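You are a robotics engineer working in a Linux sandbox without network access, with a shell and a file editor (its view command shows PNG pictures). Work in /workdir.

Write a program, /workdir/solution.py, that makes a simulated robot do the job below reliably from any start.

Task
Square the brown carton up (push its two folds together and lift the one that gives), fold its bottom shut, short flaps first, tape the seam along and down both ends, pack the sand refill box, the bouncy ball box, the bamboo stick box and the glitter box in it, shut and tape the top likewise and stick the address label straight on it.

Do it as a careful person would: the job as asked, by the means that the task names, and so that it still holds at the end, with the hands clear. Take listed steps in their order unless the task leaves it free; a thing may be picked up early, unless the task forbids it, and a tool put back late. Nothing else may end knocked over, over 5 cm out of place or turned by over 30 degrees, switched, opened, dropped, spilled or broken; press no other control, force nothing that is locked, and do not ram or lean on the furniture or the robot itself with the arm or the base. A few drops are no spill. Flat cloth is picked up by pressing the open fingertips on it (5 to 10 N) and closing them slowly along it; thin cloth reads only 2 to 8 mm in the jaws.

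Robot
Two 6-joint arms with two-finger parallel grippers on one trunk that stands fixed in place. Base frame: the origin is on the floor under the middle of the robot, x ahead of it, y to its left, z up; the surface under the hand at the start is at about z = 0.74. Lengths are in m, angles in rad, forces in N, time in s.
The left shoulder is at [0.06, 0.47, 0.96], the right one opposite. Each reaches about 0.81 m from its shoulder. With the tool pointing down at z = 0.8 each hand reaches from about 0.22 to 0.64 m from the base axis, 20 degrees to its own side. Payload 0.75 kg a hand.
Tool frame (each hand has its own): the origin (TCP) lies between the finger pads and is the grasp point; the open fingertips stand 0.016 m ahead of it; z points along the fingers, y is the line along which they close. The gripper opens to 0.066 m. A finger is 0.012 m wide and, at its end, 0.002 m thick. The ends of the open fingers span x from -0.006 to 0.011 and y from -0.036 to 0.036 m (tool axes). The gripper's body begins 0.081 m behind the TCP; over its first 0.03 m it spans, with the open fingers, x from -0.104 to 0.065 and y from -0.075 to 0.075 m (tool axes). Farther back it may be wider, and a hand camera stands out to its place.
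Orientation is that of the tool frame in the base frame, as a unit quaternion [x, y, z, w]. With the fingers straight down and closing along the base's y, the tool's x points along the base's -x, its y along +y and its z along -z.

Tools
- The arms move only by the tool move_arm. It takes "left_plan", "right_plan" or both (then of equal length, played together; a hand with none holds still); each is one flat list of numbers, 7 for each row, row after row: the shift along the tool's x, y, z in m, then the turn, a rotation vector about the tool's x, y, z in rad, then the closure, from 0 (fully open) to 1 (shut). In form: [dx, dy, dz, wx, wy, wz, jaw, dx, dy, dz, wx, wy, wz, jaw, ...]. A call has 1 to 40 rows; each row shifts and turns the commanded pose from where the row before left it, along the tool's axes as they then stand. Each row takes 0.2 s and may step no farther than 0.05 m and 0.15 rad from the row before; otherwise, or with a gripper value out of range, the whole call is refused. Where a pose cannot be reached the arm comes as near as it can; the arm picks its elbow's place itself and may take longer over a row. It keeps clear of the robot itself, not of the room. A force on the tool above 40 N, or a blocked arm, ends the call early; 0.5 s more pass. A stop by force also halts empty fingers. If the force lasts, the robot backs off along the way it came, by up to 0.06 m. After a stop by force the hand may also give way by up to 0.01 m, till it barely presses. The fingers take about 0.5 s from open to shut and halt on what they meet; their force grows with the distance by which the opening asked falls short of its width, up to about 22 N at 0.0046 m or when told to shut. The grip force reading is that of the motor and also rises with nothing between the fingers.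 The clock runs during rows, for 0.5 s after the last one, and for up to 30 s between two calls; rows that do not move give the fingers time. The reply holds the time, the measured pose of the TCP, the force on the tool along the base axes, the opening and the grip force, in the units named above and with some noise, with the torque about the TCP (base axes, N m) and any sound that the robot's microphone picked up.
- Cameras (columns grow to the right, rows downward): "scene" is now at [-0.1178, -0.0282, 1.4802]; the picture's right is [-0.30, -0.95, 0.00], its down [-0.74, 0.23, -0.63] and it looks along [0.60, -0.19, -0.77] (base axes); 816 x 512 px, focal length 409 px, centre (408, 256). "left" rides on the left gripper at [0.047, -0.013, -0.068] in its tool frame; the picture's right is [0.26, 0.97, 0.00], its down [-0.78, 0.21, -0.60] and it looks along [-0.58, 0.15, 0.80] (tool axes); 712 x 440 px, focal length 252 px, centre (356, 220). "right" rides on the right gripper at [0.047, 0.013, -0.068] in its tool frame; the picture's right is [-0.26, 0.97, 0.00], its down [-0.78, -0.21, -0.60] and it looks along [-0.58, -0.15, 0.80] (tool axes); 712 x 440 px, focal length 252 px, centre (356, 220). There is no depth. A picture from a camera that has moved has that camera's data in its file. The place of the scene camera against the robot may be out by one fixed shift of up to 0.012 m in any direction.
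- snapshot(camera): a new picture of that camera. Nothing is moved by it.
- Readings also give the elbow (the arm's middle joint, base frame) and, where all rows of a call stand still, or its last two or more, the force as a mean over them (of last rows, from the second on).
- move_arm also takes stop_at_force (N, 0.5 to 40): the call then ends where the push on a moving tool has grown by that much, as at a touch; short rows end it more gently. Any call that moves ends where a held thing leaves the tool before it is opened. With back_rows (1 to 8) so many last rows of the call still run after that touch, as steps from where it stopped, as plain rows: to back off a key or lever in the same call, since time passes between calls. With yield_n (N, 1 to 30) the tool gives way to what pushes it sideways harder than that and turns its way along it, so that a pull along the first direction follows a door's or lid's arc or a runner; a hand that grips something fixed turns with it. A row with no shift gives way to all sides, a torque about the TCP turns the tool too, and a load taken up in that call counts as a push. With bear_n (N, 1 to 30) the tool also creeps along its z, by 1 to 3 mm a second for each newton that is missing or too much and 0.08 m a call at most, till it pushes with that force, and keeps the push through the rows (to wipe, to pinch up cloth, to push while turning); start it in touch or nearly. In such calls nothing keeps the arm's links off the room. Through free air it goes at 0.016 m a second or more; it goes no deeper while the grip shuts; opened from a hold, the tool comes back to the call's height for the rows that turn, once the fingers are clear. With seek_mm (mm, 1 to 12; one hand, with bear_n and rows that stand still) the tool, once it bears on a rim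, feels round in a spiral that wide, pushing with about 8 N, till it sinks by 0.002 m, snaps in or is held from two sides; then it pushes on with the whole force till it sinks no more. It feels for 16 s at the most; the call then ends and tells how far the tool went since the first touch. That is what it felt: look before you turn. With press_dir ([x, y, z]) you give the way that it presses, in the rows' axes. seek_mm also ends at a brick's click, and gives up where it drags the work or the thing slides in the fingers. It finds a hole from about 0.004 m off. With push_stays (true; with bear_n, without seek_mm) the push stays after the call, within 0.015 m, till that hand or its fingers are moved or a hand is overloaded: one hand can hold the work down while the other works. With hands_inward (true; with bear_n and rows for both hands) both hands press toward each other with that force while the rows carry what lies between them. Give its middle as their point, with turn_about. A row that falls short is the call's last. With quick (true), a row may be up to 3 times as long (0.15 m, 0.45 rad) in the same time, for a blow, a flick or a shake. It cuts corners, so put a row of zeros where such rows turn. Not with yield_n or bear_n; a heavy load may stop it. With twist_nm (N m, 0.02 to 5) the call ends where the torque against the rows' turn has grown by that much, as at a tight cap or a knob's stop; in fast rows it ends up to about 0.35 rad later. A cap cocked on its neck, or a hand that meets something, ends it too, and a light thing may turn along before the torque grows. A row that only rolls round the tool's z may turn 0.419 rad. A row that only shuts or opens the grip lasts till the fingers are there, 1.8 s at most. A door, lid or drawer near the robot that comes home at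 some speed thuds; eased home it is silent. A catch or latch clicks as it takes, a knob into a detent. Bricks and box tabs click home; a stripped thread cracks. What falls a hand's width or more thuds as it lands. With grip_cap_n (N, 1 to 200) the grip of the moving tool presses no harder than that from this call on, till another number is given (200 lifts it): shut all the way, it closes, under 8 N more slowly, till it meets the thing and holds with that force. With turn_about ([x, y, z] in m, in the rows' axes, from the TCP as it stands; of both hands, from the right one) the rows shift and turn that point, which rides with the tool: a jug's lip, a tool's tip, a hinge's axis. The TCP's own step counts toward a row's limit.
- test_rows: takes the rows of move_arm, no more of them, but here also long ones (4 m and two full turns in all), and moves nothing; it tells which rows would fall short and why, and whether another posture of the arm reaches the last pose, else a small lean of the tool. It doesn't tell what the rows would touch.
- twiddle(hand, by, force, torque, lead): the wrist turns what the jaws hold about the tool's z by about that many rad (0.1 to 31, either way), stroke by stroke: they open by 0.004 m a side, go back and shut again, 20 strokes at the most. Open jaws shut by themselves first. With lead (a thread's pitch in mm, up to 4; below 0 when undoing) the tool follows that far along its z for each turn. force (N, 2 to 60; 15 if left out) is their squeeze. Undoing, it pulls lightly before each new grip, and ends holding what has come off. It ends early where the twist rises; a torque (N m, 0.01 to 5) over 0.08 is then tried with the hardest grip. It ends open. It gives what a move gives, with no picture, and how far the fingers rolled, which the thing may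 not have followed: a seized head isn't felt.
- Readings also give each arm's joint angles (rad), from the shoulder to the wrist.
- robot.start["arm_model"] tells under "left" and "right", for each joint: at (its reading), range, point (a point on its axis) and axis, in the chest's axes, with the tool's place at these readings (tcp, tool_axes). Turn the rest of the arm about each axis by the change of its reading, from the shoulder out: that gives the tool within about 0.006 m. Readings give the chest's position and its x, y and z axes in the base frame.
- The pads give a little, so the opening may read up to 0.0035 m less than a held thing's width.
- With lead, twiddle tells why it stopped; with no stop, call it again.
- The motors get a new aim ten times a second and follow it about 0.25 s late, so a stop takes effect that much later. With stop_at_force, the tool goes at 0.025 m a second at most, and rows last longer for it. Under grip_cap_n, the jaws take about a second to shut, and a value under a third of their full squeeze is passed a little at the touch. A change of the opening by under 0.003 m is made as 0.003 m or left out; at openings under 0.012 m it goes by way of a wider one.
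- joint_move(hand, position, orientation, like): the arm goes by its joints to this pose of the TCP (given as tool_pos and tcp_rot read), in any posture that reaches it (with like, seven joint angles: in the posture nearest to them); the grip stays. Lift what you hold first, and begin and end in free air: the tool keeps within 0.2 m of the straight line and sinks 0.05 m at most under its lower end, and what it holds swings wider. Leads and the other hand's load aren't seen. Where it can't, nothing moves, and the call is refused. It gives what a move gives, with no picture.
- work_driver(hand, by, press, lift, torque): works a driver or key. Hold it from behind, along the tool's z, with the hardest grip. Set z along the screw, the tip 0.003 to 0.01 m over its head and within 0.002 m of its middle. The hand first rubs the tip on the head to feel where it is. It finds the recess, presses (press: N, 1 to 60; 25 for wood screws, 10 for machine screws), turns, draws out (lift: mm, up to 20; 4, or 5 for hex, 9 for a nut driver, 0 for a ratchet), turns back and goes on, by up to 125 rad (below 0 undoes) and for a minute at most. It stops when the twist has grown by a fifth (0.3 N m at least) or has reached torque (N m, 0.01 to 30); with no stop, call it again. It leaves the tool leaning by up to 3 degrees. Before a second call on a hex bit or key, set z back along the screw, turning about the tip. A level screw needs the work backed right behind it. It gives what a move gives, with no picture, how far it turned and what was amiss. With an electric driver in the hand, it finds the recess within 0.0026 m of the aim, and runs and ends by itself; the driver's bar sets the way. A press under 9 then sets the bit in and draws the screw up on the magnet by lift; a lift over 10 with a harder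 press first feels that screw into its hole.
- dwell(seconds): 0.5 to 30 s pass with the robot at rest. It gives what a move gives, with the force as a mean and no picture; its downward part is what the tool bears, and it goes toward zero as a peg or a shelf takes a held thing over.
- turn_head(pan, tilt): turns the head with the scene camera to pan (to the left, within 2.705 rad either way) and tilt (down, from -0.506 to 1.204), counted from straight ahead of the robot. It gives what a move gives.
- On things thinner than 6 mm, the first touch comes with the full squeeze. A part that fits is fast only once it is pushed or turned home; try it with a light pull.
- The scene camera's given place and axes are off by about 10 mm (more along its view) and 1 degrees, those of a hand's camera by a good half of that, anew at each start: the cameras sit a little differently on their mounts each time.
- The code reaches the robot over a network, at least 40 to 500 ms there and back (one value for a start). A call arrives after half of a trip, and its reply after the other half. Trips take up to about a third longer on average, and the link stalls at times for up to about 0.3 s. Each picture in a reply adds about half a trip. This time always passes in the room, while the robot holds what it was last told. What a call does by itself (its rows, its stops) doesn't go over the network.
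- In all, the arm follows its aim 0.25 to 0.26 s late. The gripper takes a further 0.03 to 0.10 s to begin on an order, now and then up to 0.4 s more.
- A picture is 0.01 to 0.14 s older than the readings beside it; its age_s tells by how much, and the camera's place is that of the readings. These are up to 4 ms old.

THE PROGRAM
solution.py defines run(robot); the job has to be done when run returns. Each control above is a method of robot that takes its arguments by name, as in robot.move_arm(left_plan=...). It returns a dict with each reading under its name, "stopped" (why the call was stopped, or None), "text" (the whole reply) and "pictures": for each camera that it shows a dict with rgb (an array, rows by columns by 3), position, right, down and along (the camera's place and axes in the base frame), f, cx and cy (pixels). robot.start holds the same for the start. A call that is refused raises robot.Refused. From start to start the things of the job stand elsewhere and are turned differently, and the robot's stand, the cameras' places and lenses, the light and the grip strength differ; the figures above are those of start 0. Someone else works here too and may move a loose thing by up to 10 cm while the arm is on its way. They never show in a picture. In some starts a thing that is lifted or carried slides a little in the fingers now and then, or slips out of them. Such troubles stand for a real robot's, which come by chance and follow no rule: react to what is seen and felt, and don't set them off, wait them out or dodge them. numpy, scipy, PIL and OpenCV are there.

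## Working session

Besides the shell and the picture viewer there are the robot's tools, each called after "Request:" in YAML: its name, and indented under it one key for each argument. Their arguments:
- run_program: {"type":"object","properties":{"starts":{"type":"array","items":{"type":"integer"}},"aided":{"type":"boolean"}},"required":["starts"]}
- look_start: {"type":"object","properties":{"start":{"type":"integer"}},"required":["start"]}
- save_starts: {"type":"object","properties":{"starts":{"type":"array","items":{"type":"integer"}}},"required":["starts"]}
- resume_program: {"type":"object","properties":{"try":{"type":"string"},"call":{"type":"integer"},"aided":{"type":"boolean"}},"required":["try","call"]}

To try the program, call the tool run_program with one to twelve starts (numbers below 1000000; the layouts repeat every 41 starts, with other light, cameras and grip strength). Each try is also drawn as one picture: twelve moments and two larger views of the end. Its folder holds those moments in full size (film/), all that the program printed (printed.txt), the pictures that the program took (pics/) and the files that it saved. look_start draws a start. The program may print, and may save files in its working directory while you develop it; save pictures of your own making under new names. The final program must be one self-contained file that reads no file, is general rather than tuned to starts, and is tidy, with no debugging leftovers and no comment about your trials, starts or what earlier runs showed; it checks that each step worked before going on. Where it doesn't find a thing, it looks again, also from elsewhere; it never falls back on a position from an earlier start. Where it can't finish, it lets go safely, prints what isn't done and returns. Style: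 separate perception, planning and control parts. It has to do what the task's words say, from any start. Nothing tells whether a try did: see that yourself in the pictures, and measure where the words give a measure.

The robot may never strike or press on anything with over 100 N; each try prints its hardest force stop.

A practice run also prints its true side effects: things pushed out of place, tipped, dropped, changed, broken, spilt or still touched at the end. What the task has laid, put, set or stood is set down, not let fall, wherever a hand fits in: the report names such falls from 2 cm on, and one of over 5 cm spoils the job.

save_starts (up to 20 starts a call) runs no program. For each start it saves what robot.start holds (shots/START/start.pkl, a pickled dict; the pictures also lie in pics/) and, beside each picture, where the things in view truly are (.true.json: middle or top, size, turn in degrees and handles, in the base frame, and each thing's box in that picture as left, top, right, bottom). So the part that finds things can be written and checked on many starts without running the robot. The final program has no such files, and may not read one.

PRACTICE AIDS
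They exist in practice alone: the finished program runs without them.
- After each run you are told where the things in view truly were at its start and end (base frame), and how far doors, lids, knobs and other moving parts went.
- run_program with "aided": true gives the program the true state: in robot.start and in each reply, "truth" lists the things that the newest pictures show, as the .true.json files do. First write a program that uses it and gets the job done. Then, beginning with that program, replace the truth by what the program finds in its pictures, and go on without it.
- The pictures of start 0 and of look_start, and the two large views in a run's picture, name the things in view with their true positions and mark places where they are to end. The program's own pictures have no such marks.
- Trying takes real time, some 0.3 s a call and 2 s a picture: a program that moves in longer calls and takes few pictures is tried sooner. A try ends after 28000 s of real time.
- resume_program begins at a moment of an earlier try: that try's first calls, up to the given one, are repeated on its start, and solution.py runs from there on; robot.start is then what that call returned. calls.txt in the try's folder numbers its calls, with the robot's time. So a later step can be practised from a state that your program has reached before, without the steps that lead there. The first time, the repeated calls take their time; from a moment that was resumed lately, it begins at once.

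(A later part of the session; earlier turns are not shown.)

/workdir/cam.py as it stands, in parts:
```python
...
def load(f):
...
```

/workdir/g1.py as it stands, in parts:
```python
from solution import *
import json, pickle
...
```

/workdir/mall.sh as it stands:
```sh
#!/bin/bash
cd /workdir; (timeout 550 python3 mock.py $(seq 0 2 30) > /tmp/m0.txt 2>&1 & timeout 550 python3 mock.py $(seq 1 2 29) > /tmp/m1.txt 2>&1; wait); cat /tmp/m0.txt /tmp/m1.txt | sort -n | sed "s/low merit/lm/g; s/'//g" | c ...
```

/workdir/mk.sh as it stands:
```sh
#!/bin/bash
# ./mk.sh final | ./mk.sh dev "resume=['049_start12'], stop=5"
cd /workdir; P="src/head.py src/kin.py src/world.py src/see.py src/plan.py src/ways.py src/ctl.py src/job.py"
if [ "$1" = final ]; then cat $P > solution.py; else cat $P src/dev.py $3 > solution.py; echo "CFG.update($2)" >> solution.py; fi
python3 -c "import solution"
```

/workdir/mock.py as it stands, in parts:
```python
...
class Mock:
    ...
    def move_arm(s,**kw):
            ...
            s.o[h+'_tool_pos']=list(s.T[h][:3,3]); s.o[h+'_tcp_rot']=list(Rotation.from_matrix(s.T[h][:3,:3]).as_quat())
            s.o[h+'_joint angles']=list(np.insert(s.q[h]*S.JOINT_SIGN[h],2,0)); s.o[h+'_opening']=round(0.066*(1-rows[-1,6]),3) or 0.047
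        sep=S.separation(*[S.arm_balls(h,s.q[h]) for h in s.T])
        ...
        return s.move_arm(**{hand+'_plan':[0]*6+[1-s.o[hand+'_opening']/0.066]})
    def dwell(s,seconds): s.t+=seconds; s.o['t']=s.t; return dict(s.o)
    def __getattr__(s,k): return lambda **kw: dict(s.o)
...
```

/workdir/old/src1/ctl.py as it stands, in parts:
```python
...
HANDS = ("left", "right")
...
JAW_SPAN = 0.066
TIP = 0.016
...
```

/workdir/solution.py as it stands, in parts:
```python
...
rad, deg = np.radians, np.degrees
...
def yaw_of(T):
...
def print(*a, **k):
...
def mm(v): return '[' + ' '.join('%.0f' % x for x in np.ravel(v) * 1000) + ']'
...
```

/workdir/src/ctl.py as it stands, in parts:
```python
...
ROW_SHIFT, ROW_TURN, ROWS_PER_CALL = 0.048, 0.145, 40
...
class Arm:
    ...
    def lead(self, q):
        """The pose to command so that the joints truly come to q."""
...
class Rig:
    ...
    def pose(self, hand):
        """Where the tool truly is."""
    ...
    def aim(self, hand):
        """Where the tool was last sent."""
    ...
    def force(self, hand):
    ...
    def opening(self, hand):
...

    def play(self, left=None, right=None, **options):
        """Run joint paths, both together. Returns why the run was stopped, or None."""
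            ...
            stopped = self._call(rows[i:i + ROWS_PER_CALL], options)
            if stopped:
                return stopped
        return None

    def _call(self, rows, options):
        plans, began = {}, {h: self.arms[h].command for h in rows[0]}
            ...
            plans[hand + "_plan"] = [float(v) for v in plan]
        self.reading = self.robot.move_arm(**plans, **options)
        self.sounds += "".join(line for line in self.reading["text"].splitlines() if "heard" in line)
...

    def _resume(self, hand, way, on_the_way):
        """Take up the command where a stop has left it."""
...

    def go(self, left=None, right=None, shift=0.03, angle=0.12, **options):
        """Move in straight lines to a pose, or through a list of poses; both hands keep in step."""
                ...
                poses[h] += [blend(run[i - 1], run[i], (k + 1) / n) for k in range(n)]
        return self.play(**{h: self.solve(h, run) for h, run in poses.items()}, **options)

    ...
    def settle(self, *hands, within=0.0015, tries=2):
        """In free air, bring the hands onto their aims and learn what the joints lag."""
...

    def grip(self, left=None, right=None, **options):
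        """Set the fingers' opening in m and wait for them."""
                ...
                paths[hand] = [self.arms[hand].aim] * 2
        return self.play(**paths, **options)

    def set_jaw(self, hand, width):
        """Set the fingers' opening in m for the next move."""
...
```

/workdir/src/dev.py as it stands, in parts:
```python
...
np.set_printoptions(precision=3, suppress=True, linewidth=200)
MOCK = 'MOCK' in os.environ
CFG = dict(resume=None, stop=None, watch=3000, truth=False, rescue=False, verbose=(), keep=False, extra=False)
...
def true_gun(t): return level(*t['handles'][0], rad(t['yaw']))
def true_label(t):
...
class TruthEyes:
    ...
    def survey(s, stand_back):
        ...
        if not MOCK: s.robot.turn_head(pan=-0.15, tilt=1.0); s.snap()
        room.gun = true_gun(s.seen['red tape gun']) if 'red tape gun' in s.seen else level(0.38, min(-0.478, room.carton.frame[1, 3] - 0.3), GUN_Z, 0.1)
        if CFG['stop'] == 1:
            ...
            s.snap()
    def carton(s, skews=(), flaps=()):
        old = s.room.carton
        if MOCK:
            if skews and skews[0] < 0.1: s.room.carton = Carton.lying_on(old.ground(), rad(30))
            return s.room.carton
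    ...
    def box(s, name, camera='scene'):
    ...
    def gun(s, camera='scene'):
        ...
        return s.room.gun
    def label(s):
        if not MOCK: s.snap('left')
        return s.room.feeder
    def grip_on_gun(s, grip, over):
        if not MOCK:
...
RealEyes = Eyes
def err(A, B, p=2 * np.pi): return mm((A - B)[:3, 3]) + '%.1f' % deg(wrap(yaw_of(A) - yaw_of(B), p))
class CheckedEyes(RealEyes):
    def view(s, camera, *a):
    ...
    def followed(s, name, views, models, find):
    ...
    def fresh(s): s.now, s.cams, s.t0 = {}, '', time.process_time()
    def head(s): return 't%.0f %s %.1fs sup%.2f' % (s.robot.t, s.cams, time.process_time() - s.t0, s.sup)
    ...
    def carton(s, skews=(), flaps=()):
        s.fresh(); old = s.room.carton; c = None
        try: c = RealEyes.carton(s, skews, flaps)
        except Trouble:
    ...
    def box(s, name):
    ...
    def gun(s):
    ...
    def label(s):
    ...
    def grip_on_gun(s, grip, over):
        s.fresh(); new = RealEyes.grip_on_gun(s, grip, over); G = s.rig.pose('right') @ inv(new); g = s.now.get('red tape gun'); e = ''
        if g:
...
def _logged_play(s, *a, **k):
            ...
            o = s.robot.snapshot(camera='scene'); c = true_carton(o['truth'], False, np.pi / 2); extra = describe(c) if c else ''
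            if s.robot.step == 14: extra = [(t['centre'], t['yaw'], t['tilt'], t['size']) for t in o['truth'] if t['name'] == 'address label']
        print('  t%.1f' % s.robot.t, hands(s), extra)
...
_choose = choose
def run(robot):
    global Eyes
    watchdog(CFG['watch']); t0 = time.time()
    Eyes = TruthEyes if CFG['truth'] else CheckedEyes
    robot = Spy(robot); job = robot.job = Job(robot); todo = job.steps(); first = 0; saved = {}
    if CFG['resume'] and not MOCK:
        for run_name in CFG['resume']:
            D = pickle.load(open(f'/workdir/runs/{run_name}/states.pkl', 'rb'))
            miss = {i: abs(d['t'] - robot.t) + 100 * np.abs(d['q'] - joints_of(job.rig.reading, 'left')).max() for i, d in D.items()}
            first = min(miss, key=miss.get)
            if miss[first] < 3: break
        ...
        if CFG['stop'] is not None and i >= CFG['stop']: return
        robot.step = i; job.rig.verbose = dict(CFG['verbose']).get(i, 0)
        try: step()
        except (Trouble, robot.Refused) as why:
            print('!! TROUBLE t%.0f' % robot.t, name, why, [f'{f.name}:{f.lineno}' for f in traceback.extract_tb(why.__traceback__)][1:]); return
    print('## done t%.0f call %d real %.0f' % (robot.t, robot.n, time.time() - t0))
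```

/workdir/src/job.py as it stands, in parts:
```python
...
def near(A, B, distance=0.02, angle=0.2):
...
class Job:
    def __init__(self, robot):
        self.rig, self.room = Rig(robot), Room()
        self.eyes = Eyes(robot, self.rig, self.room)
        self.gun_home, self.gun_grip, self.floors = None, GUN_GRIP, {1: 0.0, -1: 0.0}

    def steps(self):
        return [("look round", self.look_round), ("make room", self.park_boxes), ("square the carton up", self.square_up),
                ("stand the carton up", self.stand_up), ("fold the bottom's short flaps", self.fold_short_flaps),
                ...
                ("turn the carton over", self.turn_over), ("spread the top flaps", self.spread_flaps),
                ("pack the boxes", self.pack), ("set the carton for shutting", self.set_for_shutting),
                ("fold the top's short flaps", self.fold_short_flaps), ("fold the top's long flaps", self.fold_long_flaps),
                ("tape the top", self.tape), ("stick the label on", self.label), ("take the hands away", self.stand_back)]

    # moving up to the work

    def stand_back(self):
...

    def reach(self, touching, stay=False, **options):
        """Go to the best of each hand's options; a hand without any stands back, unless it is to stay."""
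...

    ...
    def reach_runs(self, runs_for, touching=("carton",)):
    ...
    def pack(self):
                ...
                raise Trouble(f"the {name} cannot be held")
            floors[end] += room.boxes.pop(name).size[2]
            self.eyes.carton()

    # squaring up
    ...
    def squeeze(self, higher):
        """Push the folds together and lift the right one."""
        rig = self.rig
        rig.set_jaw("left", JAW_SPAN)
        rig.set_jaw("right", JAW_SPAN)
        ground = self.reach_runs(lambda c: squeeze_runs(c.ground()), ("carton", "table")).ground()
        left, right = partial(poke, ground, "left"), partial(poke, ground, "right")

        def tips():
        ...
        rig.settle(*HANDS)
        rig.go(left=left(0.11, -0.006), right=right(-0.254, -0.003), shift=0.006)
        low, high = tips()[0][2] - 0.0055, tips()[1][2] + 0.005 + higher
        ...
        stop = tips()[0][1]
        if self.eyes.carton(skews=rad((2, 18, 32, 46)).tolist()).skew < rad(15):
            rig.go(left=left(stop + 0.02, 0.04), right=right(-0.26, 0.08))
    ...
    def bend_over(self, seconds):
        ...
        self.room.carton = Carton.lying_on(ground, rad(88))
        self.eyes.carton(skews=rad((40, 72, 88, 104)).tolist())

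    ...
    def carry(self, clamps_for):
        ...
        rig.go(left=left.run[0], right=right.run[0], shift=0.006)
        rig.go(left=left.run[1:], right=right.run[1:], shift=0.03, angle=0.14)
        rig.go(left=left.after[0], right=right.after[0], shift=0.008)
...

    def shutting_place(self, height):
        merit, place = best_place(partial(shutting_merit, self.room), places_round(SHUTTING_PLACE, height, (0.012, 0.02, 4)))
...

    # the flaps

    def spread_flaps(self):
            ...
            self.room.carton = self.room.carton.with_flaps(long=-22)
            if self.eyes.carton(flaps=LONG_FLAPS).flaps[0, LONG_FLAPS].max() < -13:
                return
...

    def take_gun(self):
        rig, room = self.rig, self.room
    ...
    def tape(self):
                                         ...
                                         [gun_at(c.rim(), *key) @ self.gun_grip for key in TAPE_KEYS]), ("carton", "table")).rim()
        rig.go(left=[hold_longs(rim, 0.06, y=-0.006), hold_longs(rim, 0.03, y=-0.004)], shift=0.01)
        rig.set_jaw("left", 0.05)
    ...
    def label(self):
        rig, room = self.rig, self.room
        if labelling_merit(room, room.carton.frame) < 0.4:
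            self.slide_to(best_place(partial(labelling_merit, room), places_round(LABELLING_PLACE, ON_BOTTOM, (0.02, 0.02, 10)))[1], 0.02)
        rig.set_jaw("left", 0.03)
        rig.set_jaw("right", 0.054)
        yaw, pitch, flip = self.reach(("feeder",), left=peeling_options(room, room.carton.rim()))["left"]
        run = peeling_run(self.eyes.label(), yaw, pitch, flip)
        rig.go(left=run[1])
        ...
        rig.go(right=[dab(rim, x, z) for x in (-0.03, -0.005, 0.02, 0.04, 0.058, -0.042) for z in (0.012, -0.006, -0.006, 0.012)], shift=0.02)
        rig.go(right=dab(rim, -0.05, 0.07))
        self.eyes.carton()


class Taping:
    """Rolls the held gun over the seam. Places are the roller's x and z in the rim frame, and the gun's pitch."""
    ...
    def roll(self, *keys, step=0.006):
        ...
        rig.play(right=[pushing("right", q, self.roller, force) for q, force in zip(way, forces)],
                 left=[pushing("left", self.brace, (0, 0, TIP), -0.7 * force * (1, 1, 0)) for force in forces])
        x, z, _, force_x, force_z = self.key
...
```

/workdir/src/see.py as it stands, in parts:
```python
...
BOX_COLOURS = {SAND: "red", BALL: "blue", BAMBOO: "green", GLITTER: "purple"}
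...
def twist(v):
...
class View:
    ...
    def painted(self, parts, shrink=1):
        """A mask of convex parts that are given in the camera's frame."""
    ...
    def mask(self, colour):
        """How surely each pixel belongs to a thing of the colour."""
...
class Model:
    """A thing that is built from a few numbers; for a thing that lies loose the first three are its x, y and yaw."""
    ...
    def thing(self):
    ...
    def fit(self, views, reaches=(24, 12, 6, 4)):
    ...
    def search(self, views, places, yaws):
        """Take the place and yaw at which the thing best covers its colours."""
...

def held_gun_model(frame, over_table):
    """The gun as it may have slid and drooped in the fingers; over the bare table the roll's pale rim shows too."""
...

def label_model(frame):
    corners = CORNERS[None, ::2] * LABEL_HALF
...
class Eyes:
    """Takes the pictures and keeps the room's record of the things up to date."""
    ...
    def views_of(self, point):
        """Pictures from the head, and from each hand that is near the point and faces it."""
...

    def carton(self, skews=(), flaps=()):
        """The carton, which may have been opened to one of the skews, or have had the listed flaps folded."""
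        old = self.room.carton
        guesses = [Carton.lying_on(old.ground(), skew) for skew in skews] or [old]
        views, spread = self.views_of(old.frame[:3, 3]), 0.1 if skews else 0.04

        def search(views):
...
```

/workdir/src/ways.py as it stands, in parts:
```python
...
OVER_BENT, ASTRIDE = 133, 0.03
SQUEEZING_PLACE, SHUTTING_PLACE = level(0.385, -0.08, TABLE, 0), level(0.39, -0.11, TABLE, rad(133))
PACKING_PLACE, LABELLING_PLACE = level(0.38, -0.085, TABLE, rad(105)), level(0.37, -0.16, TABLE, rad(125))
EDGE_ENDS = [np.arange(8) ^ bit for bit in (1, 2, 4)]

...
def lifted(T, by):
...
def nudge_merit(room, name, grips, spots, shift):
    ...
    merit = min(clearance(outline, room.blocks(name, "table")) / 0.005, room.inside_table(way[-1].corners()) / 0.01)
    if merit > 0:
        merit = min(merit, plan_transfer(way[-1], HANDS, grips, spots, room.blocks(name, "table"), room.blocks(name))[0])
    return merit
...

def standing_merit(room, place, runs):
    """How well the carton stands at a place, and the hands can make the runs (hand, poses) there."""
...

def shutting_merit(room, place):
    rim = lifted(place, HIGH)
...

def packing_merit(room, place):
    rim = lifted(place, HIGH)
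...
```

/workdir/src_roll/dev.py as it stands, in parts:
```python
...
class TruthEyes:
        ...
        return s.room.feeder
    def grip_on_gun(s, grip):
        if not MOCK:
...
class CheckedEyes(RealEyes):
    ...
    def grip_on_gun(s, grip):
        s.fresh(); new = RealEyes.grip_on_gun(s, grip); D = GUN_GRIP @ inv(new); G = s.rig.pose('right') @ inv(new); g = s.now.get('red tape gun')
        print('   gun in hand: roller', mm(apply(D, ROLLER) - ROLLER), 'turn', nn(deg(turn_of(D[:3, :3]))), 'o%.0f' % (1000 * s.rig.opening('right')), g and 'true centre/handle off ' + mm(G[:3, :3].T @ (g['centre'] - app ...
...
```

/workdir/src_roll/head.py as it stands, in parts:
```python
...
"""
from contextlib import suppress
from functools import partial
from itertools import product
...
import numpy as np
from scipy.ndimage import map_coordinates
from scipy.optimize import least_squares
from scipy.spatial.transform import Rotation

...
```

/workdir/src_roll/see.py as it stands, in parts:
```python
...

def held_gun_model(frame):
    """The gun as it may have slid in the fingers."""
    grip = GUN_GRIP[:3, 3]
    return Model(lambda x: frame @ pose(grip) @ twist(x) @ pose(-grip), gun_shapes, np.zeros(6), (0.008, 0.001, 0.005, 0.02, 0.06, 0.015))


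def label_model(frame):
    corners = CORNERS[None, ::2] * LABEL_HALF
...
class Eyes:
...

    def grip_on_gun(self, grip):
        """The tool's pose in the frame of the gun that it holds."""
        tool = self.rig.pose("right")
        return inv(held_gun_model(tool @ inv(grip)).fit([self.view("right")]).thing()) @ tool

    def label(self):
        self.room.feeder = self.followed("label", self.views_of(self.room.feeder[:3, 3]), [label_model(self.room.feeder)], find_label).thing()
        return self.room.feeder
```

```bash
cd /workdir && sed -i 's/^from solution import \*/from solution import *\nfrom builtins import print/' g1.py && timeout 100 python3 g1.py; rm -f log.txt
```

```text
0 none
1 none
2 none
3 none
4 none
5 [358 -469] 16 [array([-0.09,  0.36,  2.57,  2.64,  0.51,  0.15]), array([-0.09,  0.36,  2.57, -0.5 , -0.51, -2.99])] [0.24 0.71 0.26]
6 none
7 none
8 none
9 none
10 none
11 none
12 [380 -478] 5 [array([-0.06,  0.38,  2.51,  2.92,  0.45,  0.09])] [0.25 0.7  0.27]
13 none
14 none
15 none
16 none
17 none
18 [419 -533] 20 [array([-0.3 ,  0.45,  2.3 ,  2.  ,  0.45,  0.57]), array([-0.3 ,  0.45,  2.3 , -1.14, -0.45, -2.57])] [0.25 0.72 0.26]
19 none
20 none
21 none
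22 none
23 none
24 [380 -478] 5 [array([-0.06,  0.38,  2.51,  2.92,  0.45,  0.09])] [0.25 0.68 0.26]
25 [375 -501] 19 [array([-0.23,  0.39,  2.49,  2.33,  0.49,  0.3 ]), array([-0.23,  0.39,  2.49, -0.82, -0.49, -2.84])] [0.25 0.65 0.26]
26 none
27 none
28 none
29 none
30 none
(-0.15, -0.03, -55) [array([-0.17,  0.58,  1.49,  1.27,  1.32, -0.94]), array([-0.17,  0.58,  1.49, -1.87, -1.32,  2.2 ])]
(-0.1155, -0.047, -55) [array([-0.12,  0.54,  1.64,  1.32,  1.25, -1.03]), array([-0.12,  0.54,  1.64, -1.82, -1.25,  2.11])]
(-0.1155, 0.012, -52) [array([-0.11,  0.4 ,  1.59,  1.25,  1.27, -0.88]), array([-0.11,  0.4 ,  1.59, -1.89, -1.27,  2.26])]
(-0.09, 0.01375, 0) [array([ 0.5 , -0.16,  1.82,  0.28,  0.64, -0.37]), array([ 0.5 , -0.16,  1.82, -2.86, -0.64,  2.77])]
(0.02, 0.01375, 10) [array([ 1.03, -0.13,  1.79, -0.54,  0.73,  0.5 ]), array([ 1.03, -0.13,  1.79,  2.6 , -0.73, -2.64])]
(0.095, 0.01375, 22) [array([ 1.38,  0.09,  1.56, -0.87,  1.04,  0.77]), array([ 1.38,  0.09,  1.56,  2.27, -1.04, -2.37])]
(0.128, 0.012, 62) [array([ 1.69,  0.72,  1.  , -1.26,  1.56,  0.55]), array([ 1.69,  0.72,  1.  ,  1.88, -1.56, -2.6 ])]
(0.1155, -0.047, 62) [array([ 1.68,  0.74,  1.17, -1.27,  1.49,  0.72]), array([ 1.68,  0.74,  1.17,  1.87, -1.49, -2.42])]
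(0.15, -0.047, 40) [array([ 1.62,  0.5 ,  1.3 , -1.09,  1.31,  0.86]), array([ 1.62,  0.5 ,  1.3 ,  2.05, -1.31, -2.28])]
(0.17, 0.08, 30) [array([ 1.58,  0.41,  0.93, -0.92,  1.45,  0.56]), array([ 1.58,  0.41,  0.93,  2.22, -1.45, -2.58])]
(-0.15, -0.03, -55) [array([-0.17,  0.71,  1.52,  1.31,  1.28, -1.1 ]), array([-0.17,  0.71,  1.52, -1.83, -1.28,  2.04])]
(-0.1155, -0.047, -55) [array([-0.12,  0.68,  1.66,  1.38,  1.22, -1.2 ]), array([-0.12,  0.68,  1.66, -1.76, -1.22,  1.94])]
(-0.1155, 0.012, -52) [array([-0.11,  0.51,  1.67,  1.31,  1.21, -1.07]), array([-0.11,  0.51,  1.67, -1.83, -1.21,  2.08])]
(-0.09, 0.01375, 0) [array([ 0.5 , -0.11,  2.  ,  0.41,  0.42, -0.52]), array([ 0.5 , -0.11,  2.  , -2.73, -0.42,  2.62])]
(0.02, 0.01375, 10) [array([ 1.03, -0.09,  1.97, -0.73,  0.54,  0.73]), array([ 1.03, -0.09,  1.97,  2.42, -0.54, -2.42])]
(0.095, 0.01375, 22) [array([ 1.38,  0.14,  1.74, -0.99,  0.91,  0.98]), array([ 1.38,  0.14,  1.74,  2.15, -0.91, -2.16])]
(0.128, 0.012, 62) [array([ 1.69,  0.79,  1.11, -1.27,  1.51,  0.71]), array([ 1.69,  0.79,  1.11,  1.87, -1.51, -2.43])]
(0.1155, -0.047, 62) [array([ 1.68,  0.85,  1.21, -1.29,  1.45,  0.86]), array([ 1.68,  0.85,  1.21,  1.85, -1.45, -2.28])]
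(0.15, -0.047, 40) [array([ 1.62,  0.58,  1.41, -1.14,  1.23,  1.03]), array([ 1.62,  0.58,  1.41,  2.  , -1.23, -2.11])]
(0.17, 0.08, 30) [array([ 1.58,  0.38,  1.21, -0.96,  1.3 ,  0.76]), array([ 1.58,  0.38,  1.21,  2.18, -1.3 , -2.38])]
059_start0 [0.2 0.2]
059_start1 [0.1 0.2]
059_start8 [26.1  0.2]
059_start22 [0.3 0.3]
059_start28 [0.2 0.2]
```

```bash
cd /workdir && timeout 300 python3 r1.py; grep -h "STOP" runs/05*/log.txt runs/06*/log.txt | cut -c1-160 | sed 's/^ *t[0-9.]* //' | sed 's/[0-9]\+/N/g' | sort | uniq -c; grep -h "carton at" runs/060_start0/log.txt | tail -8 | cut -c1-200; cat > g2.py <<'E'
import pickle,glob
from solution import *
from builtins import print
for f in sorted(glob.glob('runs/05[69]*/states.pkl')):
    D=pickle.load(open(f,'rb'))
    if 1 in D:
        g=pickle.loads(D[1]['state'])['room']['gun']; print(f, mm(g[:2,3]), '%.0f'%deg(yaw_of(g)))
E
python3 g2.py; grep -n "left the tool\|leaves" -r runs/060_start0/*.txt | head -3
```

```text
yaw 115..150 by 5; effective tilt [25, 30, 35, 40, 45, 51] left hand
0.86 0.35 -0.09    22222|  189997|   49#83|    6#7 |    275 |     22  || 27###### |   8###72
0.86 0.35 -0.12    2222 | 2899997|  59##93|  .6##7 |   27#5 |    382  ||  27##### |  269##96
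0.86 0.35 -0.15   33322 |39##9997| 5#####3| 17###8 |  38##5 |   4892  ||   169### |  358###8
0.86 0.37 -0.09    2222 |  28999 |   59#4 |    6#. |    27  |     3   ||  38##### | 3 78#73 
0.86 0.37 -0.12    2222 | 289999 |  5###4 |  .6##. |   288  |    34   ||   37#### |   57#951
0.86 0.37 -0.15   2233  |3999999 | 5####4 | 17###. |  38#8  |   484   ||    37### |  1369#84
0.86 0.39 -0.09    2222 |  2899  |   597  |    63  |    2   |         ||   48#### | 6 4773  
0.86 0.39 -0.12   2222  | 38999  |  5##7  |  .6#3  |   28   |    3    ||    48### | 3 4695. 
0.86 0.39 -0.15   2222  |399999  | 6###7  | 17##3  |  38#   |   47    ||     48## |   25774 
0.79 0.35 -0.09         |        |   441  |   3#31 |    66  |    17   || 48###83  | 2263    
0.79 0.35 -0.12         |        |   4... |  4#311 |   641  |   262   ||  38##83  |  46     
0.79 0.35 -0.15         |        |  4...  | 482111 |  7521  |  2722   ||   37#83  |  66     
0.79 0.37 -0.09         |        |   55.  |   4#3  |    72  |    2    ||  59####9 | 5 661   
0.79 0.37 -0.12         |        |  44..  |  4#32  |   762  |   29    ||   59###9 | 1 661   
0.79 0.37 -0.15         |        |  4..1  | 48222  |  7532  |  285    ||    48##9 |  2661   
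0.79 0.39 -0.09         |        |   55.  |   4#   |    5   |    .    ||  .69#### | 9 6664  
0.79 0.39 -0.12         |        |  54..  |  4#3   |   75   |   3.    ||   .69### | 5 86641 
0.79 0.39 -0.15         |        | 44..1  | 5822   |  753   |  38.    ||     59## | 1 8666  
      1 STOP stopped in row N (left hand): the arm was blocked; the commanded pose is now the measured one
      5 STOP stopped in row N (right hand): the force on the tool passed its limit at N N (the readings are from after th
     11 STOP stopped in row N (right hand): the force on the tool passed its limit at N N (the readings are from after the
      1 STOP stopped in row N (right hand): the held thing left the tool; the commanded pose is now the measured one
t198 slr 0.3s sup0.91 carton at[403 -137 775] yaw98 up0.00 th26 fl[0 0 0 0] err [-3 2 -0]0.3 th0 [0 0 0 0] 
t237 slr 0.5s sup0.96 carton at[396 -82 814] yaw98 up0.00 th92 fl[-0 0 0 0] err [-2 3 -0]-0.1 th-0 [0 -0 0 0] 
t248 slr 0.3s sup0.83 carton at[397 -82 814] yaw98 up-0.00 th92 fl[-0 0 0 0] err [-3 2 -0]-0.5 th-0 [0 0 0 0] 
t262 slr 0.3s sup0.92 carton at[389 -109 861] yaw135 up1.00 th87 fl[-0 0 0 0] err [-2 2 -1]0.6 th1 [1 2 1 -1] 
t270 slr 0.3s sup0.90 carton at[389 -109 862] yaw135 up1.00 th87 fl[-0 0 0 0] err [-2 2 -1]-0.3 th-1 [3 1 2 -1] 
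t285 slr 0.5s sup0.89 carton at[391 -110 861] yaw138 up1.00 th88 fl[72 -1 73 -1] err [-3 2 -1]0.0 th-1 [-1 0 -2 -0] 
t293 slr 0.3s sup0.83 carton at[391 -110 861] yaw138 up1.00 th88 fl[72 -1 73 -1] err [-3 2 -1]0.1 th-0 [1 0 1 -1] 
t324 slr 0.5s sup0.76 carton at[398 -107 861] yaw145 up1.00 th90 fl[87 49 87 37] err [-2 3 -1]-0.6 th0 [-5 -2 -3 -0] 
runs/056_start0/states.pkl [365 -529] 11
runs/056_start1/states.pkl [378 -362] -18
runs/056_start14/states.pkl [375 -530] -9
runs/056_start22/states.pkl [433 -550] 1
runs/056_start28/states.pkl [380 -641] 2
runs/059_start0/states.pkl [364 -525] 11
runs/059_start1/states.pkl [381 -361] -19
runs/059_start22/states.pkl [422 -551] -0
runs/059_start28/states.pkl [381 -638] 1
runs/059_start8/states.pkl [323 -637] -9
runs/060_start0/log.txt:35:   t214.2 STOP stopped in row 10 (right hand): the held thing left the tool; the commanded pose is now the measured one
```

```bash
cd /workdir && cp -r src src_61 && python3 - <<'E'
import re
def sub(f, a, b, n=1):
    s = open(f).read(); assert s.count(a) >= 1, (f, a[:60]); assert n != 1 or s.count(a) == 1, (f, a[:60], s.count(a)); open(f, 'w').write(s.replace(a, b))
def cut(f, a, b, new):
    s = open(f).read(); i = s.index(a); j = s.index(b, i) if b else len(s); open(f, 'w').write(s[:i] + new + s[j:])

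sub('src/head.py', 'from contextlib import suppress\n', 'import re\nfrom contextlib import suppress\n')
sub('src/head.py', 'from scipy.ndimage import map_coordinates\nfrom scipy.optimize import least_squares\n', '')

# ---- control
cut('src/ctl.py', '    def play(self', '    def _call(', '''    def play(self, left=None, right=None, persist=False):
        """Run joint paths, both together. Returns why the run was stopped, or None.

        A run goes on where bare fingers have only slid off something; with `persist` also after a stop by force.
        """
        paths = {h: list(p) for h, p in zip(HANDS, (left, right)) if p is not None}
        n = max(map(len, paths.values()))
        last, rows = {h: self.arms[h].command for h in paths}, []
        for i in range(n):
            goal = {h: self.arms[h].lead(p[min(i, len(p) - 1)]) for h, p in paths.items()}
            parts = max(len(steps(last[h], goal[h], ROW_SHIFT, ROW_TURN)) for h in paths)
            rows += [{h: blend(last[h], goal[h], (k + 1) / parts) for h in paths} for k in range(parts)]
            last = goal
        for _ in range(3):
            stopped, rows = self._run(rows)
            bare = stopped and "left the tool" in stopped and all(self.arms[h].load is None for h in paths)
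            if not (bare or persist and stopped and "force" in stopped):
                break
            parts = max(len(steps(self.arms[h].command, rows[0][h], 0.012, 0.06)) for h in paths)
            rows = [{h: blend(self.arms[h].command, rows[0][h], (k + 1) / parts) for h in paths} for k in range(parts)] + rows[1:]
        if not stopped:
            for hand, path in paths.items():
                self.arms[hand].aim = path[-1]
        return stopped

    def _run(self, rows):
        """Why the rows were stopped, if they were, and those that are left."""
        for i in range(0, len(rows), ROWS_PER_CALL):
            stopped = self._call(rows[i:i + ROWS_PER_CALL])
            if stopped:
                row = re.search(r"row (\\d+)", stopped)
                return stopped, rows[min(i + (int(row[1]) - 1 if row else 0), len(rows) - 1):]
        return None, []

''')
sub('src/ctl.py', 'def _call(self, rows, options):', 'def _call(self, rows):')
sub('src/ctl.py', 'self.robot.move_arm(**plans, **options)', 'self.robot.move_arm(**plans)')
sub('src/ctl.py', '''        if stopped:
            for hand in began:
                self._resume(hand, [began[hand]] + [row[hand] for row in rows], "row's line" in stopped)
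        return stopped
''', '''        if stopped:
            for hand in began:
                self._resume(hand, [began[hand]] + [row[hand] for row in rows], "row's line" in stopped)
        return stopped
''')
sub('src/ctl.py', 'angle=0.12, **options):', 'angle=0.12, persist=False):')
sub('src/ctl.py', 'for h, run in poses.items()}, **options)', 'for h, run in poses.items()}, persist=persist)')
sub('src/ctl.py', 'def grip(self, left=None, right=None, **options):', 'def grip(self, left=None, right=None):')
sub('src/ctl.py', 'return self.play(**paths, **options)', 'return self.play(**paths)')

# ---- planning
sub('src/ways.py', 'level(0.39, -0.11, TABLE, rad(133))', 'level(0.38, -0.11, TABLE, rad(128))')
sub('src/ways.py', 'EDGE_ENDS =', 'TAPING_PLACE = level(0.37, -0.12, TABLE, rad(130))\nEDGE_ENDS =')
cut('src/ways.py', 'def shutting_merit(', 'def packing_merit(', '''def folding_merit(room, place):
    rim = lifted(place, HIGH)
    runs = [("left", [press_short(rim, 35), press_short(rim, 106)] + [pinch_far(rim, angle) for angle in (-25, 25, 68)])]
    return standing_merit(room, place, runs + [(hand, [push_short(rim, hand, a) for a in (-25, 60, 125)]) for hand in HANDS])


def taping_merit(room, place):
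    rim = lifted(place, HIGH)
    return standing_merit(room, place, [("left", [hold_beside_seam(rim, 0)]), ("left", [hold_longs(rim, 0)]),
                                        ("right", taping_run(rim, GUN_GRIP))])


def shutting_merit(room, place):
    merit = folding_merit(room, place)
    return merit if merit <= 0 else min(merit, 0.3 + taping_merit(room, place))


''')
sub('src/ways.py', 'def standing_merit(', '''def taping_run(rim, grip):
    return [gun_at(rim, *key) @ grip for key in TAPE_KEYS]


def gun_lifting(gun, yaw, roll, pitch):
    """The gun's frames as it is stood up on its roller, which keeps its weight from twisting it in the fingers."""
    pinch, frames = apply(gun, GUN_PINCH), []
    for s in np.linspace(0, 1, 8):
        T = at(pinch, gun[:3, :3] @ rot_z(rad(yaw)) @ rot_y(s * rad(pitch)) @ rot_x(s * rad(roll)), GUN_PINCH)
        lowest = apply(T, ROLLER + (0, 0, TABLE - GUN_Z))[2] - ROLLER_RADIUS * np.hypot(*T[2, :2])
        frames.append(lifted(T, TABLE - lowest))
    return frames + [lifted(frames[-1], 0.05)]


GUN_LIFTS = [(yaw, *tip) for yaw in (0, 7, -7, 14, -14) for tip in ((50, 28), (35, 45), (-50, 28), (-35, 45))]


def gun_options(gun, grip):
    """Options for the run from above the lying gun, onto it, and up with it."""
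    def run(kind):
        poses = [frame @ grip for frame in gun_lifting(gun, *kind)]
        return [backed(poses[0], 0.06)] + poses

    return [(kind, run(kind)) for kind in GUN_LIFTS]


def standing_merit(''')

# ---- perception
cut('src/see.py', 'def held_gun_model(', 'def label_model(', '''def held_gun_model(frame):
    """The gun as it may have slid and turned in the fingers."""
    return Model(lambda x: frame @ pose(GUN_PINCH) @ twist(x) @ pose(-GUN_PINCH), gun_shapes, np.zeros(6),
                 (0.005, 0.001, 0.004, 0.015, 0.1, 0.015))


''')
cut('src/see.py', '    def grip_on_gun(', None, '''    def grip_on_gun(self, grip):
        """The tool's pose in the frame of the gun that it holds."""
        tool, views = self.rig.pose("right"), [self.view(camera, False) for camera in ("right", "scene")]
        views[0].blind[1:-1, 1:-1] = 0
        return inv(held_gun_model(tool @ inv(grip)).fit(views, (40, 24, 12, 8, 4, 4)).thing()) @ tool

    def feeder(self):
        old = self.room.feeder
        self.room.feeder = self.followed("label", self.views_of(old[:3, 3]), [label_model(old)], find_label).thing()
        return self.room.feeder

    def label_on(self, rim):
        """The label's frame in that of the carton's top, or None if it does not lie there."""
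        views, top = self.views_of(rim[:3, 3]), lifted(rim, BOARD)
        places = [apply(top, (x, y, 0)) for x, y in product((-0.03, 0, 0.03), (-0.02, 0.02))]
        model = label_model(top).search(views[:1], places, yaw_of(top) + vec(-0.3, 0, 0.3)).fit(views, (10, 6, 4))
        return inv(rim) @ model.thing() if model.merit(views) > 0.7 else None

    def shows(self, name, box):
        """Whether the box's colour is seen on its top face."""
        top = box.corners()[None, 1::2]
        return any((view.mask(BOX_COLOURS[name]) * view.painted(apply(view.inward, top)) * (1 - view.blind)).sum()
                   > 0.00025 * (view.f / np.linalg.norm(apply(view.inward, top[0, 0]))) ** 2 for view in self.views_of(top[0, 0]))
''')
sub('src/see.py', '''    def carton(self, skews=(), flaps=()):
        """The carton, which may have been opened to one of the skews, or have had the listed flaps folded."""
        old = self.room.carton
        guesses = [Carton.lying_on(old.ground(), skew) for skew in skews] or [old]
''', '''    def carton(self, skews=(), flaps=(), others=()):
        """The carton. It may have been opened to one of the skews, have had the listed flaps folded, or be one of the others."""
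        old = self.room.carton
        guesses = [Carton.lying_on(old.ground(), rad(skew)) for skew in skews] or [old, *others]
''')

# ---- job
J = 'src/job.py'
sub(J, 'rad((2, 18, 32, 46)).tolist()', '(2, 18, 32, 46)', 2)
sub(J, 'rad((40, 72, 88, 104)).tolist()', '(40, 72, 88, 104)')
sub(J, 'self.gun_home, self.gun_grip, self.floors = None, GUN_GRIP, {1: 0.0, -1: 0.0}', 'self.gun_home, self.gun_grip, self.floors = None, None, {1: 0.0, -1: 0.0}')
sub(J, '''("pack the boxes", self.pack), ("set the carton for shutting", self.set_for_shutting),
''', '''("pack the boxes", self.pack),
''')
sub(J, '''    # moving up to the work
''', '''    def attempt(self, step):
        """Do a step, afresh if it goes wrong. Returns why it could not be done, or None."""
        failure = None
        for _ in range(3):
            try:
                return step()
            except self.troubles as why:
                failure = why
            self.let_go()
        return failure

    def let_go(self):
        """Put the gun back, free the hands and look at the carton anew."""
        rig = self.rig
        with suppress(*self.troubles):
            if self.gun_grip is not None:
                self.put_gun_back()
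        for hand in HANDS:
            with suppress(*self.troubles):
                if rig.arms[hand].load is None:
                    rig.grip(**{hand: max(rig.opening(hand), 0.03)})
                    rig.go(**{hand: lifted(backed(rig.aim(hand), 0.04), 0.02)}, shift=0.015)
        with suppress(*self.troubles):
            self.stand_back()
            if self.room.carton is not None:
                self.eyes.carton()

    # moving up to the work
''')
sub(J, '''        self.eyes = Eyes(robot, self.rig, self.room)
''', '''        self.eyes, self.troubles = Eyes(robot, self.rig, self.room), (Trouble, robot.Refused)
''')
sub(J, 'rig.go(left=left(0.11, -0.006), right=right(-0.254, -0.003), shift=0.006)', 'rig.go(left=left(0.11, -0.0045), right=right(-0.254, 0), shift=0.006)')
sub(J, 'rig.go(left=left.run[1:], right=right.run[1:], shift=0.03, angle=0.14)', 'rig.go(left=left.run[1:], right=right.run[1:], shift=0.03, angle=0.14, persist=True)')
cut(J, '    def shutting_place(', '    # the flaps', '''    def place_for(self, merit_of, preferred, height, spans=(0.012, 0.02, 4), enough=0.6):
        merit, place = best_place(partial(merit_of, self.room), places_round(preferred, height, spans), enough)
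        if merit <= 0:
            raise Trouble("there is no place at which the hands can work on the carton")
        return place

    def set_for(self, merit_of, preferred, least=0.25, **search):
        """Slide the standing carton to a better place, unless the hands can work well where it is."""
        for wanted in (least, 0.1, 0):
            frame = self.room.carton.frame
            if merit_of(self.room, frame) > wanted:
                return
            place = self.place_for(merit_of, preferred, frame[2, 3], **search)
            if not near(frame, place, 0.005, 0.025):
                self.carry(partial(sliding, place=place, height=0.02))
                self.room.carton.frame = place
                self.eyes.carton()

    def stand_up(self):
        place = self.place_for(shutting_merit, SHUTTING_PLACE, ON_FLAPS)
        if self.room.carton.lies():
            self.carry(partial(standing_up, place=place))
            lying, self.room.carton = self.room.carton, Carton(place)
            if self.eyes.carton(others=[lying]).lies():
                raise Trouble("the carton does not stand")
        for _ in range(3):
            off = np.pi / 2 - self.room.carton.skew
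            if abs(off) < rad(6):
                return
            self.carry(partial(shearing, place=place, beyond=np.sign(off) * rad(25) + 0.8 * off, rows=25))
            self.room.carton = Carton(place)
            self.eyes.carton()

    def turn_over(self):
        if self.room.carton.frame[2, 3] < ON_BOTTOM + 0.03:
            return
        place = self.place_for(packing_merit, PACKING_PLACE, ON_BOTTOM, (0.012, 0.02, 6), 0.5)
        self.carry(partial(turning_over, place=place))
        before, self.room.carton = self.room.carton, Carton(place, flaps=[[0] * 4, [90] * 4])
        if self.eyes.carton(others=[before]).frame[2, 3] > ON_BOTTOM + 0.03:
            raise Trouble("the carton does not turn over")

''')
sub(J, '''        rig = self.rig
        for seconds in (6, 12, 20):
            rig.set_jaw("left", 0.04)''', '''        rig = self.rig
        for seconds in (6, 12, 20):
            self.set_for(spreading_merit, PACKING_PLACE, 0.15, spans=(0.012, 0.02, 6))
            rig.set_jaw("left", 0.04)''')
cut('src/ways.py', 'def packing_merit(', '    if merit > 0:\n        for hand, options in turning_over', '''def spreading_merit(room, place):
    return standing_merit(room, place, list(zip(HANDS, spreading_runs(lifted(place, HIGH)))))


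def packing_merit(room, place):
    merit = spreading_merit(room, place)
''')
sub(J, '''        rig = self.rig
        rig.set_jaw("left", JAW_SPAN)
        rig.set_jaw("right", JAW_SPAN)
        angles =''', '''        rig = self.rig
        self.set_for(shutting_merit, SHUTTING_PLACE)
        rig.set_jaw("left", JAW_SPAN)
        rig.set_jaw("right", JAW_SPAN)
        angles =''')
sub(J, '''        rig = self.rig
        rig.set_jaw("left", JAW_SPAN)
        rig.set_jaw("right", JAW_SPAN)

        def options(carton):''', '''        rig = self.rig
        self.set_for(folding_merit, SHUTTING_PLACE, 0.15)
        rig.set_jaw("left", JAW_SPAN)
        rig.set_jaw("right", JAW_SPAN)

        def options(carton):''')
cut(J, '    def take_gun(', '        rig.go(left=[hold_longs(rim, 0.06', '''    def holds_gun(self):
        return 0.012 < self.rig.opening("right") < 0.034

    def take_gun(self):
        rig, room = self.rig, self.room
        rig.set_jaw("right", JAW_SPAN)
        for _ in range(4):
            planned = room.gun
            kind = self.reach(("gun", "table"), right=gun_options(planned, GUN_GRIP))["right"]
            if near(self.eyes.gun(), planned, angle=0.05):
                break
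        else:
            raise Trouble("the tape gun does not keep its place")
        grip, *lifting = (frame @ GUN_GRIP for frame in gun_lifting(room.gun, *kind))
        rig.go(right=backed(grip, 0.035))
        rig.settle("right")
        rig.go(right=grip, shift=0.015)
        rig.settle("right")
        rig.grip(right=0)
        if not self.holds_gun():
            raise Trouble("the tape gun is not in the fingers")
        self.gun_home = room.gun if self.gun_home is None else self.gun_home
        room.gun, self.gun_grip, rig.arms["right"].load = None, GUN_GRIP, balls_in_hand(GUN_GRIP, GUN_BALLS)
        rig.go(right=lifting)

    def put_gun_back(self):
        """Lay the gun where it was taken from; if it has slipped from the fingers, find it."""
        rig, room = self.rig, self.room
        try:
            if self.holds_gun():
                options = [(run, run[::-1]) for _, run in gun_options(self.gun_home, self.gun_grip)]
                away, *lowering = self.reach(("table",), stay=True, right=options)["right"]
                rig.go(right=lowering[-2::-1], shift=0.015)
        except Trouble:
            if self.holds_gun():
                raise
        laid = self.holds_gun()
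        room.gun, self.gun_grip, rig.arms["right"].load = self.gun_home, None, None
        if laid:
            rig.grip(right=0.05)
            rig.go(right=away)
        else:
            self.stand_back()
        if near(self.eyes.gun(), self.gun_home, 0.03, 0.35):
            self.gun_home = None

    def tape(self):
        rig = self.rig
        self.set_for(taping_merit, TAPING_PLACE, 0.3, spans=(0.012, 0.02, 3), enough=0.7)
        self.take_gun()
        rig.set_jaw("left", JAW_SPAN)
        rim = self.reach_runs(lambda c: ([hold_longs(c.rim(), 0.085), hold_longs(c.rim(), 0)], taping_run(c.rim(), GUN_GRIP)),
                              ("carton", "table")).rim()
        self.gun_grip = self.eyes.grip_on_gun(GUN_GRIP)
        if not self.holds_gun() or follow("right", through(taping_run(rim, self.gun_grip)), rig.arms["right"].aim) is None:
            raise Trouble("the tape gun has slipped in the fingers")
''')
cut(J, '        if labelling_merit(room, room.carton.frame)', '        rig.set_jaw("left", 0.03)', '''        self.set_for(labelling_merit, LABELLING_PLACE, 0.35, spans=(0.02, 0.02, 10))
''')
sub(J, 'self.eyes.label()', 'self.eyes.feeder()')
sub(J, '''        rig.go(right=dab(rim, -0.05, 0.07))
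        self.eyes.carton()
''', '''        rig.go(right=dab(rim, -0.05, 0.07))
        self.stand_back()
        if self.eyes.label_on(self.eyes.carton().rim()) is None:
            raise Trouble("the label is not on the carton")
''')
sub(J, '''            floors[end] += room.boxes.pop(name).size[2]
            self.eyes.carton()
''', '''            box = room.boxes.pop(name)
            floors[end] += box.size[2]
            self.eyes.shows(name, box)
            self.eyes.carton()
''')
sub(J, '''left=[pushing("left", self.brace, (0, 0, TIP), -0.7 * force * (1, 1, 0)) for force in forces])''', '''left=[pushing("left", self.brace, (0, 0, TIP), -0.7 * force * (1, 1, 0)) for force in forces], persist=True)''')
cut(J, 'def run(robot):', None, '''def run(robot):
    job = Job(robot)
    todo = job.steps()
    for i, (name, step) in enumerate(todo):
        failure = job.attempt(step)
        if failure:
            print(f"Stopped, because {failure}. Not done: {', '.join(name for name, _ in todo[i:])}.")
            return
    print("The carton is packed, taped and labelled.")
''')

# ---- dev
D = 'src/dev.py'
sub(D, '''    def carton(s, skews=(), flaps=()):
        old = s.room.carton
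        if MOCK:
            if skews and skews[0] < 0.1''', '''    def shows(s, *a): return True
    def label_on(s, rim): return np.eye(4)
    def carton(s, skews=(), flaps=(), others=()):
        old = s.room.carton
        if MOCK:
            if skews and skews[0] < 10''')
sub(D, 'def label(s):\n        if not MOCK', 'def feeder(s):\n        if not MOCK')
sub(D, 'def grip_on_gun(s, grip, over):', 'def grip_on_gun(s, grip):', 2)
sub(D, 'RealEyes.grip_on_gun(s, grip, over)', 'RealEyes.grip_on_gun(s, grip)')
sub(D, '''    def carton(s, skews=(), flaps=()):
        s.fresh()''', '''    def shows(s, name, box):
        s.fresh(); r = RealEyes.shows(s, name, box); t = s.now.get(name)
        print('t%.0f' % s.robot.t, s.cams, name[:6], 'shows', r, t and mm(s.room.carton.frame[:3, :3].T @ (t['centre'] - box.frame[:3, 3])) + 'tilt %s' % t.get('tilt')); return r
    def label_on(s, rim):
        s.fresh(); r = RealEyes.label_on(s, rim); t = s.now.get('address label')
        print('t%.0f' % s.robot.t, s.cams, 'label on', r is not None and err(r, np.eye(4), np.pi), 'true', t and err(inv(rim) @ true_label(t), np.eye(4), np.pi) + ' tilt %s' % t.get('tilt')); return r
    def carton(s, skews=(), flaps=(), others=()):
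        s.fresh()''')
sub(D, 'RealEyes.carton(s, skews, flaps)', 'RealEyes.carton(s, skews, flaps, others)')
sub(D, 'def label(s):\n        s.fresh(); old = s.room.feeder; g = RealEyes.label(s)', 'def feeder(s):\n        s.fresh(); old = s.room.feeder; g = RealEyes.feeder(s)')
sub(D, 's.robot.step == 14', 's.robot.step == 13')
cut(D, '        try: step()\n', "    print('## done", '''        def logged():
            try: step()
            except job.troubles as why:
                print('!! TROUBLE t%.0f' % robot.t, name, why, [f'{f.name}:{f.lineno}' for f in traceback.extract_tb(why.__traceback__)][2:]); raise
        if job.attempt(logged): return
''')
sub(D, "room.gun = true_gun(s.seen['red tape gun']) if 'red tape gun' in s.seen else level(0.38, min(-0.478, room.carton.frame[1, 3] - 0.3), GUN_Z, 0.1)",
 "room.gun = true_gun(s.seen['red tape gun']) if 'red tape gun' in s.seen else level(0.32 + 0.11 * (n * 7 % 10) / 10, min(-0.36 - 0.28 * (n * 3 % 7) / 6, room.carton.frame[1, 3] - 0.3), GUN_Z, rad(n * 17 % 45 - 22))")
sub('mock.py', "or 0.047", "or (0.022 if s.job_step() in (6,12) else 0.047)")
sub('mock.py', "    def dwell(", "    def job_step(s): return S.STEP[0]\n    def dwell(")
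sub(D, "robot.step = i;", "robot.step = STEP[0] = i;")
sub(D, "MOCK = 'MOCK' in os.environ", "MOCK = 'MOCK' in os.environ; STEP = [0]")
E
./mk.sh dev "watch=500" && time timeout 300 python3 mock.py 12 -v
```

```text
## 0 look round: t0 call 0 pics 0 real 0
## 1 make room: t3 call 1 pics 0 real 0
## 2 square the carton up: t94 call 57 pics 0 real 0
   dragged right [385 -80] 0
## 3 stand the carton up: t172 call 95 pics 0 real 1
## 4 fold the bottom's short flaps: t190 call 103 pics 0 real 1
## 5 fold the bottom's long flaps: t217 call 111 pics 0 real 1
## 6 tape the bottom: t254 call 128 pics 0 real 1
## 7 turn the carton over: t336 call 163 pics 0 real 2
   jump left
## 8 spread the top flaps: t369 call 175 pics 0 real 2
## 9 pack the boxes: t397 call 186 pics 0 real 3
## 10 fold the top's short flaps: t490 call 242 pics 0 real 3
## 11 fold the top's long flaps: t527 call 257 pics 0 real 3
   low merit {'left': 0.34, 'right': 0.76}
## 12 tape the top: t564 call 274 pics 0 real 3
## 13 stick the label on: t650 call 310 pics 0 real 4
   low merit {'left': 0.39, 'right': 1.0}
## 14 take the hands away: t696 call 328 pics 0 real 4
## done t696 call 328 real 4
real	0m4.584s
user	0m4.510s
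sys	0m0.068s
```

```bash
cd /workdir && cat > ed.py <<'E'
def sub(f, a, b, n=1):
    s = open(f).read(); assert s.count(a) >= 1, (f, a[:60]); assert n != 1 or s.count(a) == 1, (f, a[:60], s.count(a)); open(f, 'w').write(s.replace(a, b))
def cut(f, a, b, new):
    s = open(f).read(); i = s.index(a); j = s.index(b, i) if b else len(s); open(f, 'w').write(s[:i] + new + s[j:])
J, W, C, S, D, P, M = ('src/%s.py' % n for n in 'job ways ctl see dev plan world'.split())
E
python3 - <<'E'
from ed import *
cut(J, '        return [("look round"', '    def attempt(', '''        def shutting(end):
            return [(f"fold the {end}'s short flaps", self.fold_short_flaps), (f"fold the {end}'s long flaps", self.fold_long_flaps),
                    (f"tape the {end}", self.tape), ("put the tape gun back", self.return_gun)]

        return [("look round", self.look_round), ("make room", self.park_boxes), ("square the carton up", self.square_up),
                ("stand the carton up", self.stand_up), *shutting("bottom"), ("turn the carton over", self.turn_over),
                ("spread the top flaps", self.spread_flaps), ("pack the boxes", self.pack), *shutting("top"),
                ("stick the label on", self.label), ("take the hands away", self.stand_back)]

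''')
sub(J, '''        self.put_gun_back()
        if self.eyes.carton(flaps''', '''        if self.eyes.carton(flaps''')
sub(J, '''    def tape(self):
''', '''    def return_gun(self):
        for _ in range(3):
            if self.gun_home is None:
                return
            if self.gun_grip is None:
                self.take_gun()
            self.put_gun_back()
        if self.gun_home is not None:
            raise Trouble("the tape gun is not back in its place")

    def tape(self):
''')
sub(D, 's.robot.step == 13', 's.robot.step == 15')
sub('mock.py', '(6,12)', '(6,7,13,14)')
E
./mk.sh dev "watch=500" && time ./mall.sh
```

```text
0 t 703 12:lm {left: 0.34, right: 0.76} | 15:lm {left: 0.4, right: 1.0}
1 t 709 12:lm {left: 0.34, right: 0.76} | 15:lm {left: 0.39, right: 1.0}
2 t 696 12:lm {left: 0.34, right: 0.76} | 15:lm {left: 0.4, right: 1.0}
3 t 708 12:lm {left: 0.34, right: 0.76} | 15:lm {left: 0.39, right: 1.0}
4 t 696 12:lm {left: 0.34, right: 0.76} | 15:lm {left: 0.39, right: 1.0}
5 t 695 12:lm {left: 0.34, right: 0.76} | 15:lm {left: 0.39, right: 1.0}
6 t 712 15:lm {left: 0.28, right: 1.0}
7 t 699 12:lm {left: 0.34, right: 0.76} | 15:lm {left: 0.39, right: 1.0}
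8 t 728 1:nudged left [-30 0] | 12:lm {left: 0.34, right: 0.76}
9 t 713 1:nudged left [-30 0] | 12:lm {left: 0.34, right: 0.76} | 15:lm {left: 0.4, right: 1.0}
10 t 702 6:lm {right: 0.27} | 7:lm {right: 0.27} | 12:lm {left: 0.34, right: 0.76} | 13:lm {right: 0.27} | 14:lm {right: 0.27} | 15:lm {left: 0.39, right: 1.0}
11 t 687 12:lm {left: 0.34, right: 0.76} | 15:lm {left: 0.39, right: 1.0}
12 t 696 12:lm {left: 0.34, right: 0.76} | 15:lm {left: 0.39, right: 1.0}
13 t 697 12:lm {left: 0.34, right: 0.76} | 15:lm {left: 0.39, right: 1.0}
14 t 715 12:lm {left: 0.34, right: 0.76} | 15:lm {left: 0.39, right: 1.0}
15 t 701 1:nudged left [-30 0] | 12:lm {left: 0.34, right: 0.76} | 15:lm {left: 0.39, right: 1.0}
16 t 698 1:lm {left: 0.4} | 12:lm {left: 0.34, right: 0.76} | 15:lm {left: 0.39, right: 1.0}
17 t 157 2:!! UNREACHABLE left call 67 row 0 [ 0.434 -0.043 0.733] [-0.01 -0.28 -0.96] | 2:!! TROUBLE t101 square the carton up the left hand cannot reach [ 0.44 -0.04 0.74] [squeeze:2002, go:1679, solve:1591] | 2:!! UNREACHABLE left call 68 row 0 [ 0.434 -0.043 0.733] [-0.01 -0.28 -0.96] | 2:!! UNR
18 t 694 12:lm {left: 0.34, right: 0.76} | 15:lm {left: 0.4, right: 1.0}
19 t 686 12:lm {left: 0.34, right: 0.76} | 15:lm {left: 0.39, right: 1.0}
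20 t 282 1:lm {right: 0.36} | 1:nudged right [-30 0] | 6:lm {right: -0.36} | 6:!! TROUBLE t259 tape the bottom the right hand cannot work at [ 0.37 -0.54 0.93] [take_gun:2221, reach:1834, begin:44, begin:1725] | 6:lm {right: -0.36} | 6:!! TROUBLE t269 tape the bottom the right hand cannot work at [ 
21 t 688 12:lm {left: 0.34, right: 0.76} | 15:lm {left: 0.39, right: 1.0}
22 t 694 6:lm {left: 1.0, right: 0.33} | 12:lm {left: 0.12, right: 0.64}
23 t 704 1:lm {right: 0.35} | 12:lm {left: 0.34, right: 0.76} | 15:lm {left: 0.4, right: 1.0}
24 t 697 12:lm {left: 0.34, right: 0.76} | 15:lm {left: 0.39, right: 1.0}
25 t 688 12:lm {left: 0.34, right: 0.76} | 15:lm {left: 0.39, right: 1.0}
26 t 707 15:lm {left: 0.28, right: 1.0}
27 t 686 12:lm {left: 0.34, right: 0.76} | 15:lm {left: 0.39, right: 1.0}
28 t 719 0:!! UNREACHABLE left call 1 row 0 [ 0.353 -0.004 0.996] [-0. 0. -1.] | 12:lm {left: 0.34, right: 0.76}
29 t 692 12:lm {left: 0.34, right: 0.76} | 15:lm {left: 0.39, right: 1.0}
30 t 709 6:lm {right: 0.0} | 7:lm {right: 0.0} | 12:lm {left: 0.34, right: 0.76} | 13:lm {right: 0.0} | 14:lm {right: 0.0} | 15:lm {left: 0.39, right: 1.0}
real	1m8.216s
user	2m4.303s
sys	0m0.665s
```

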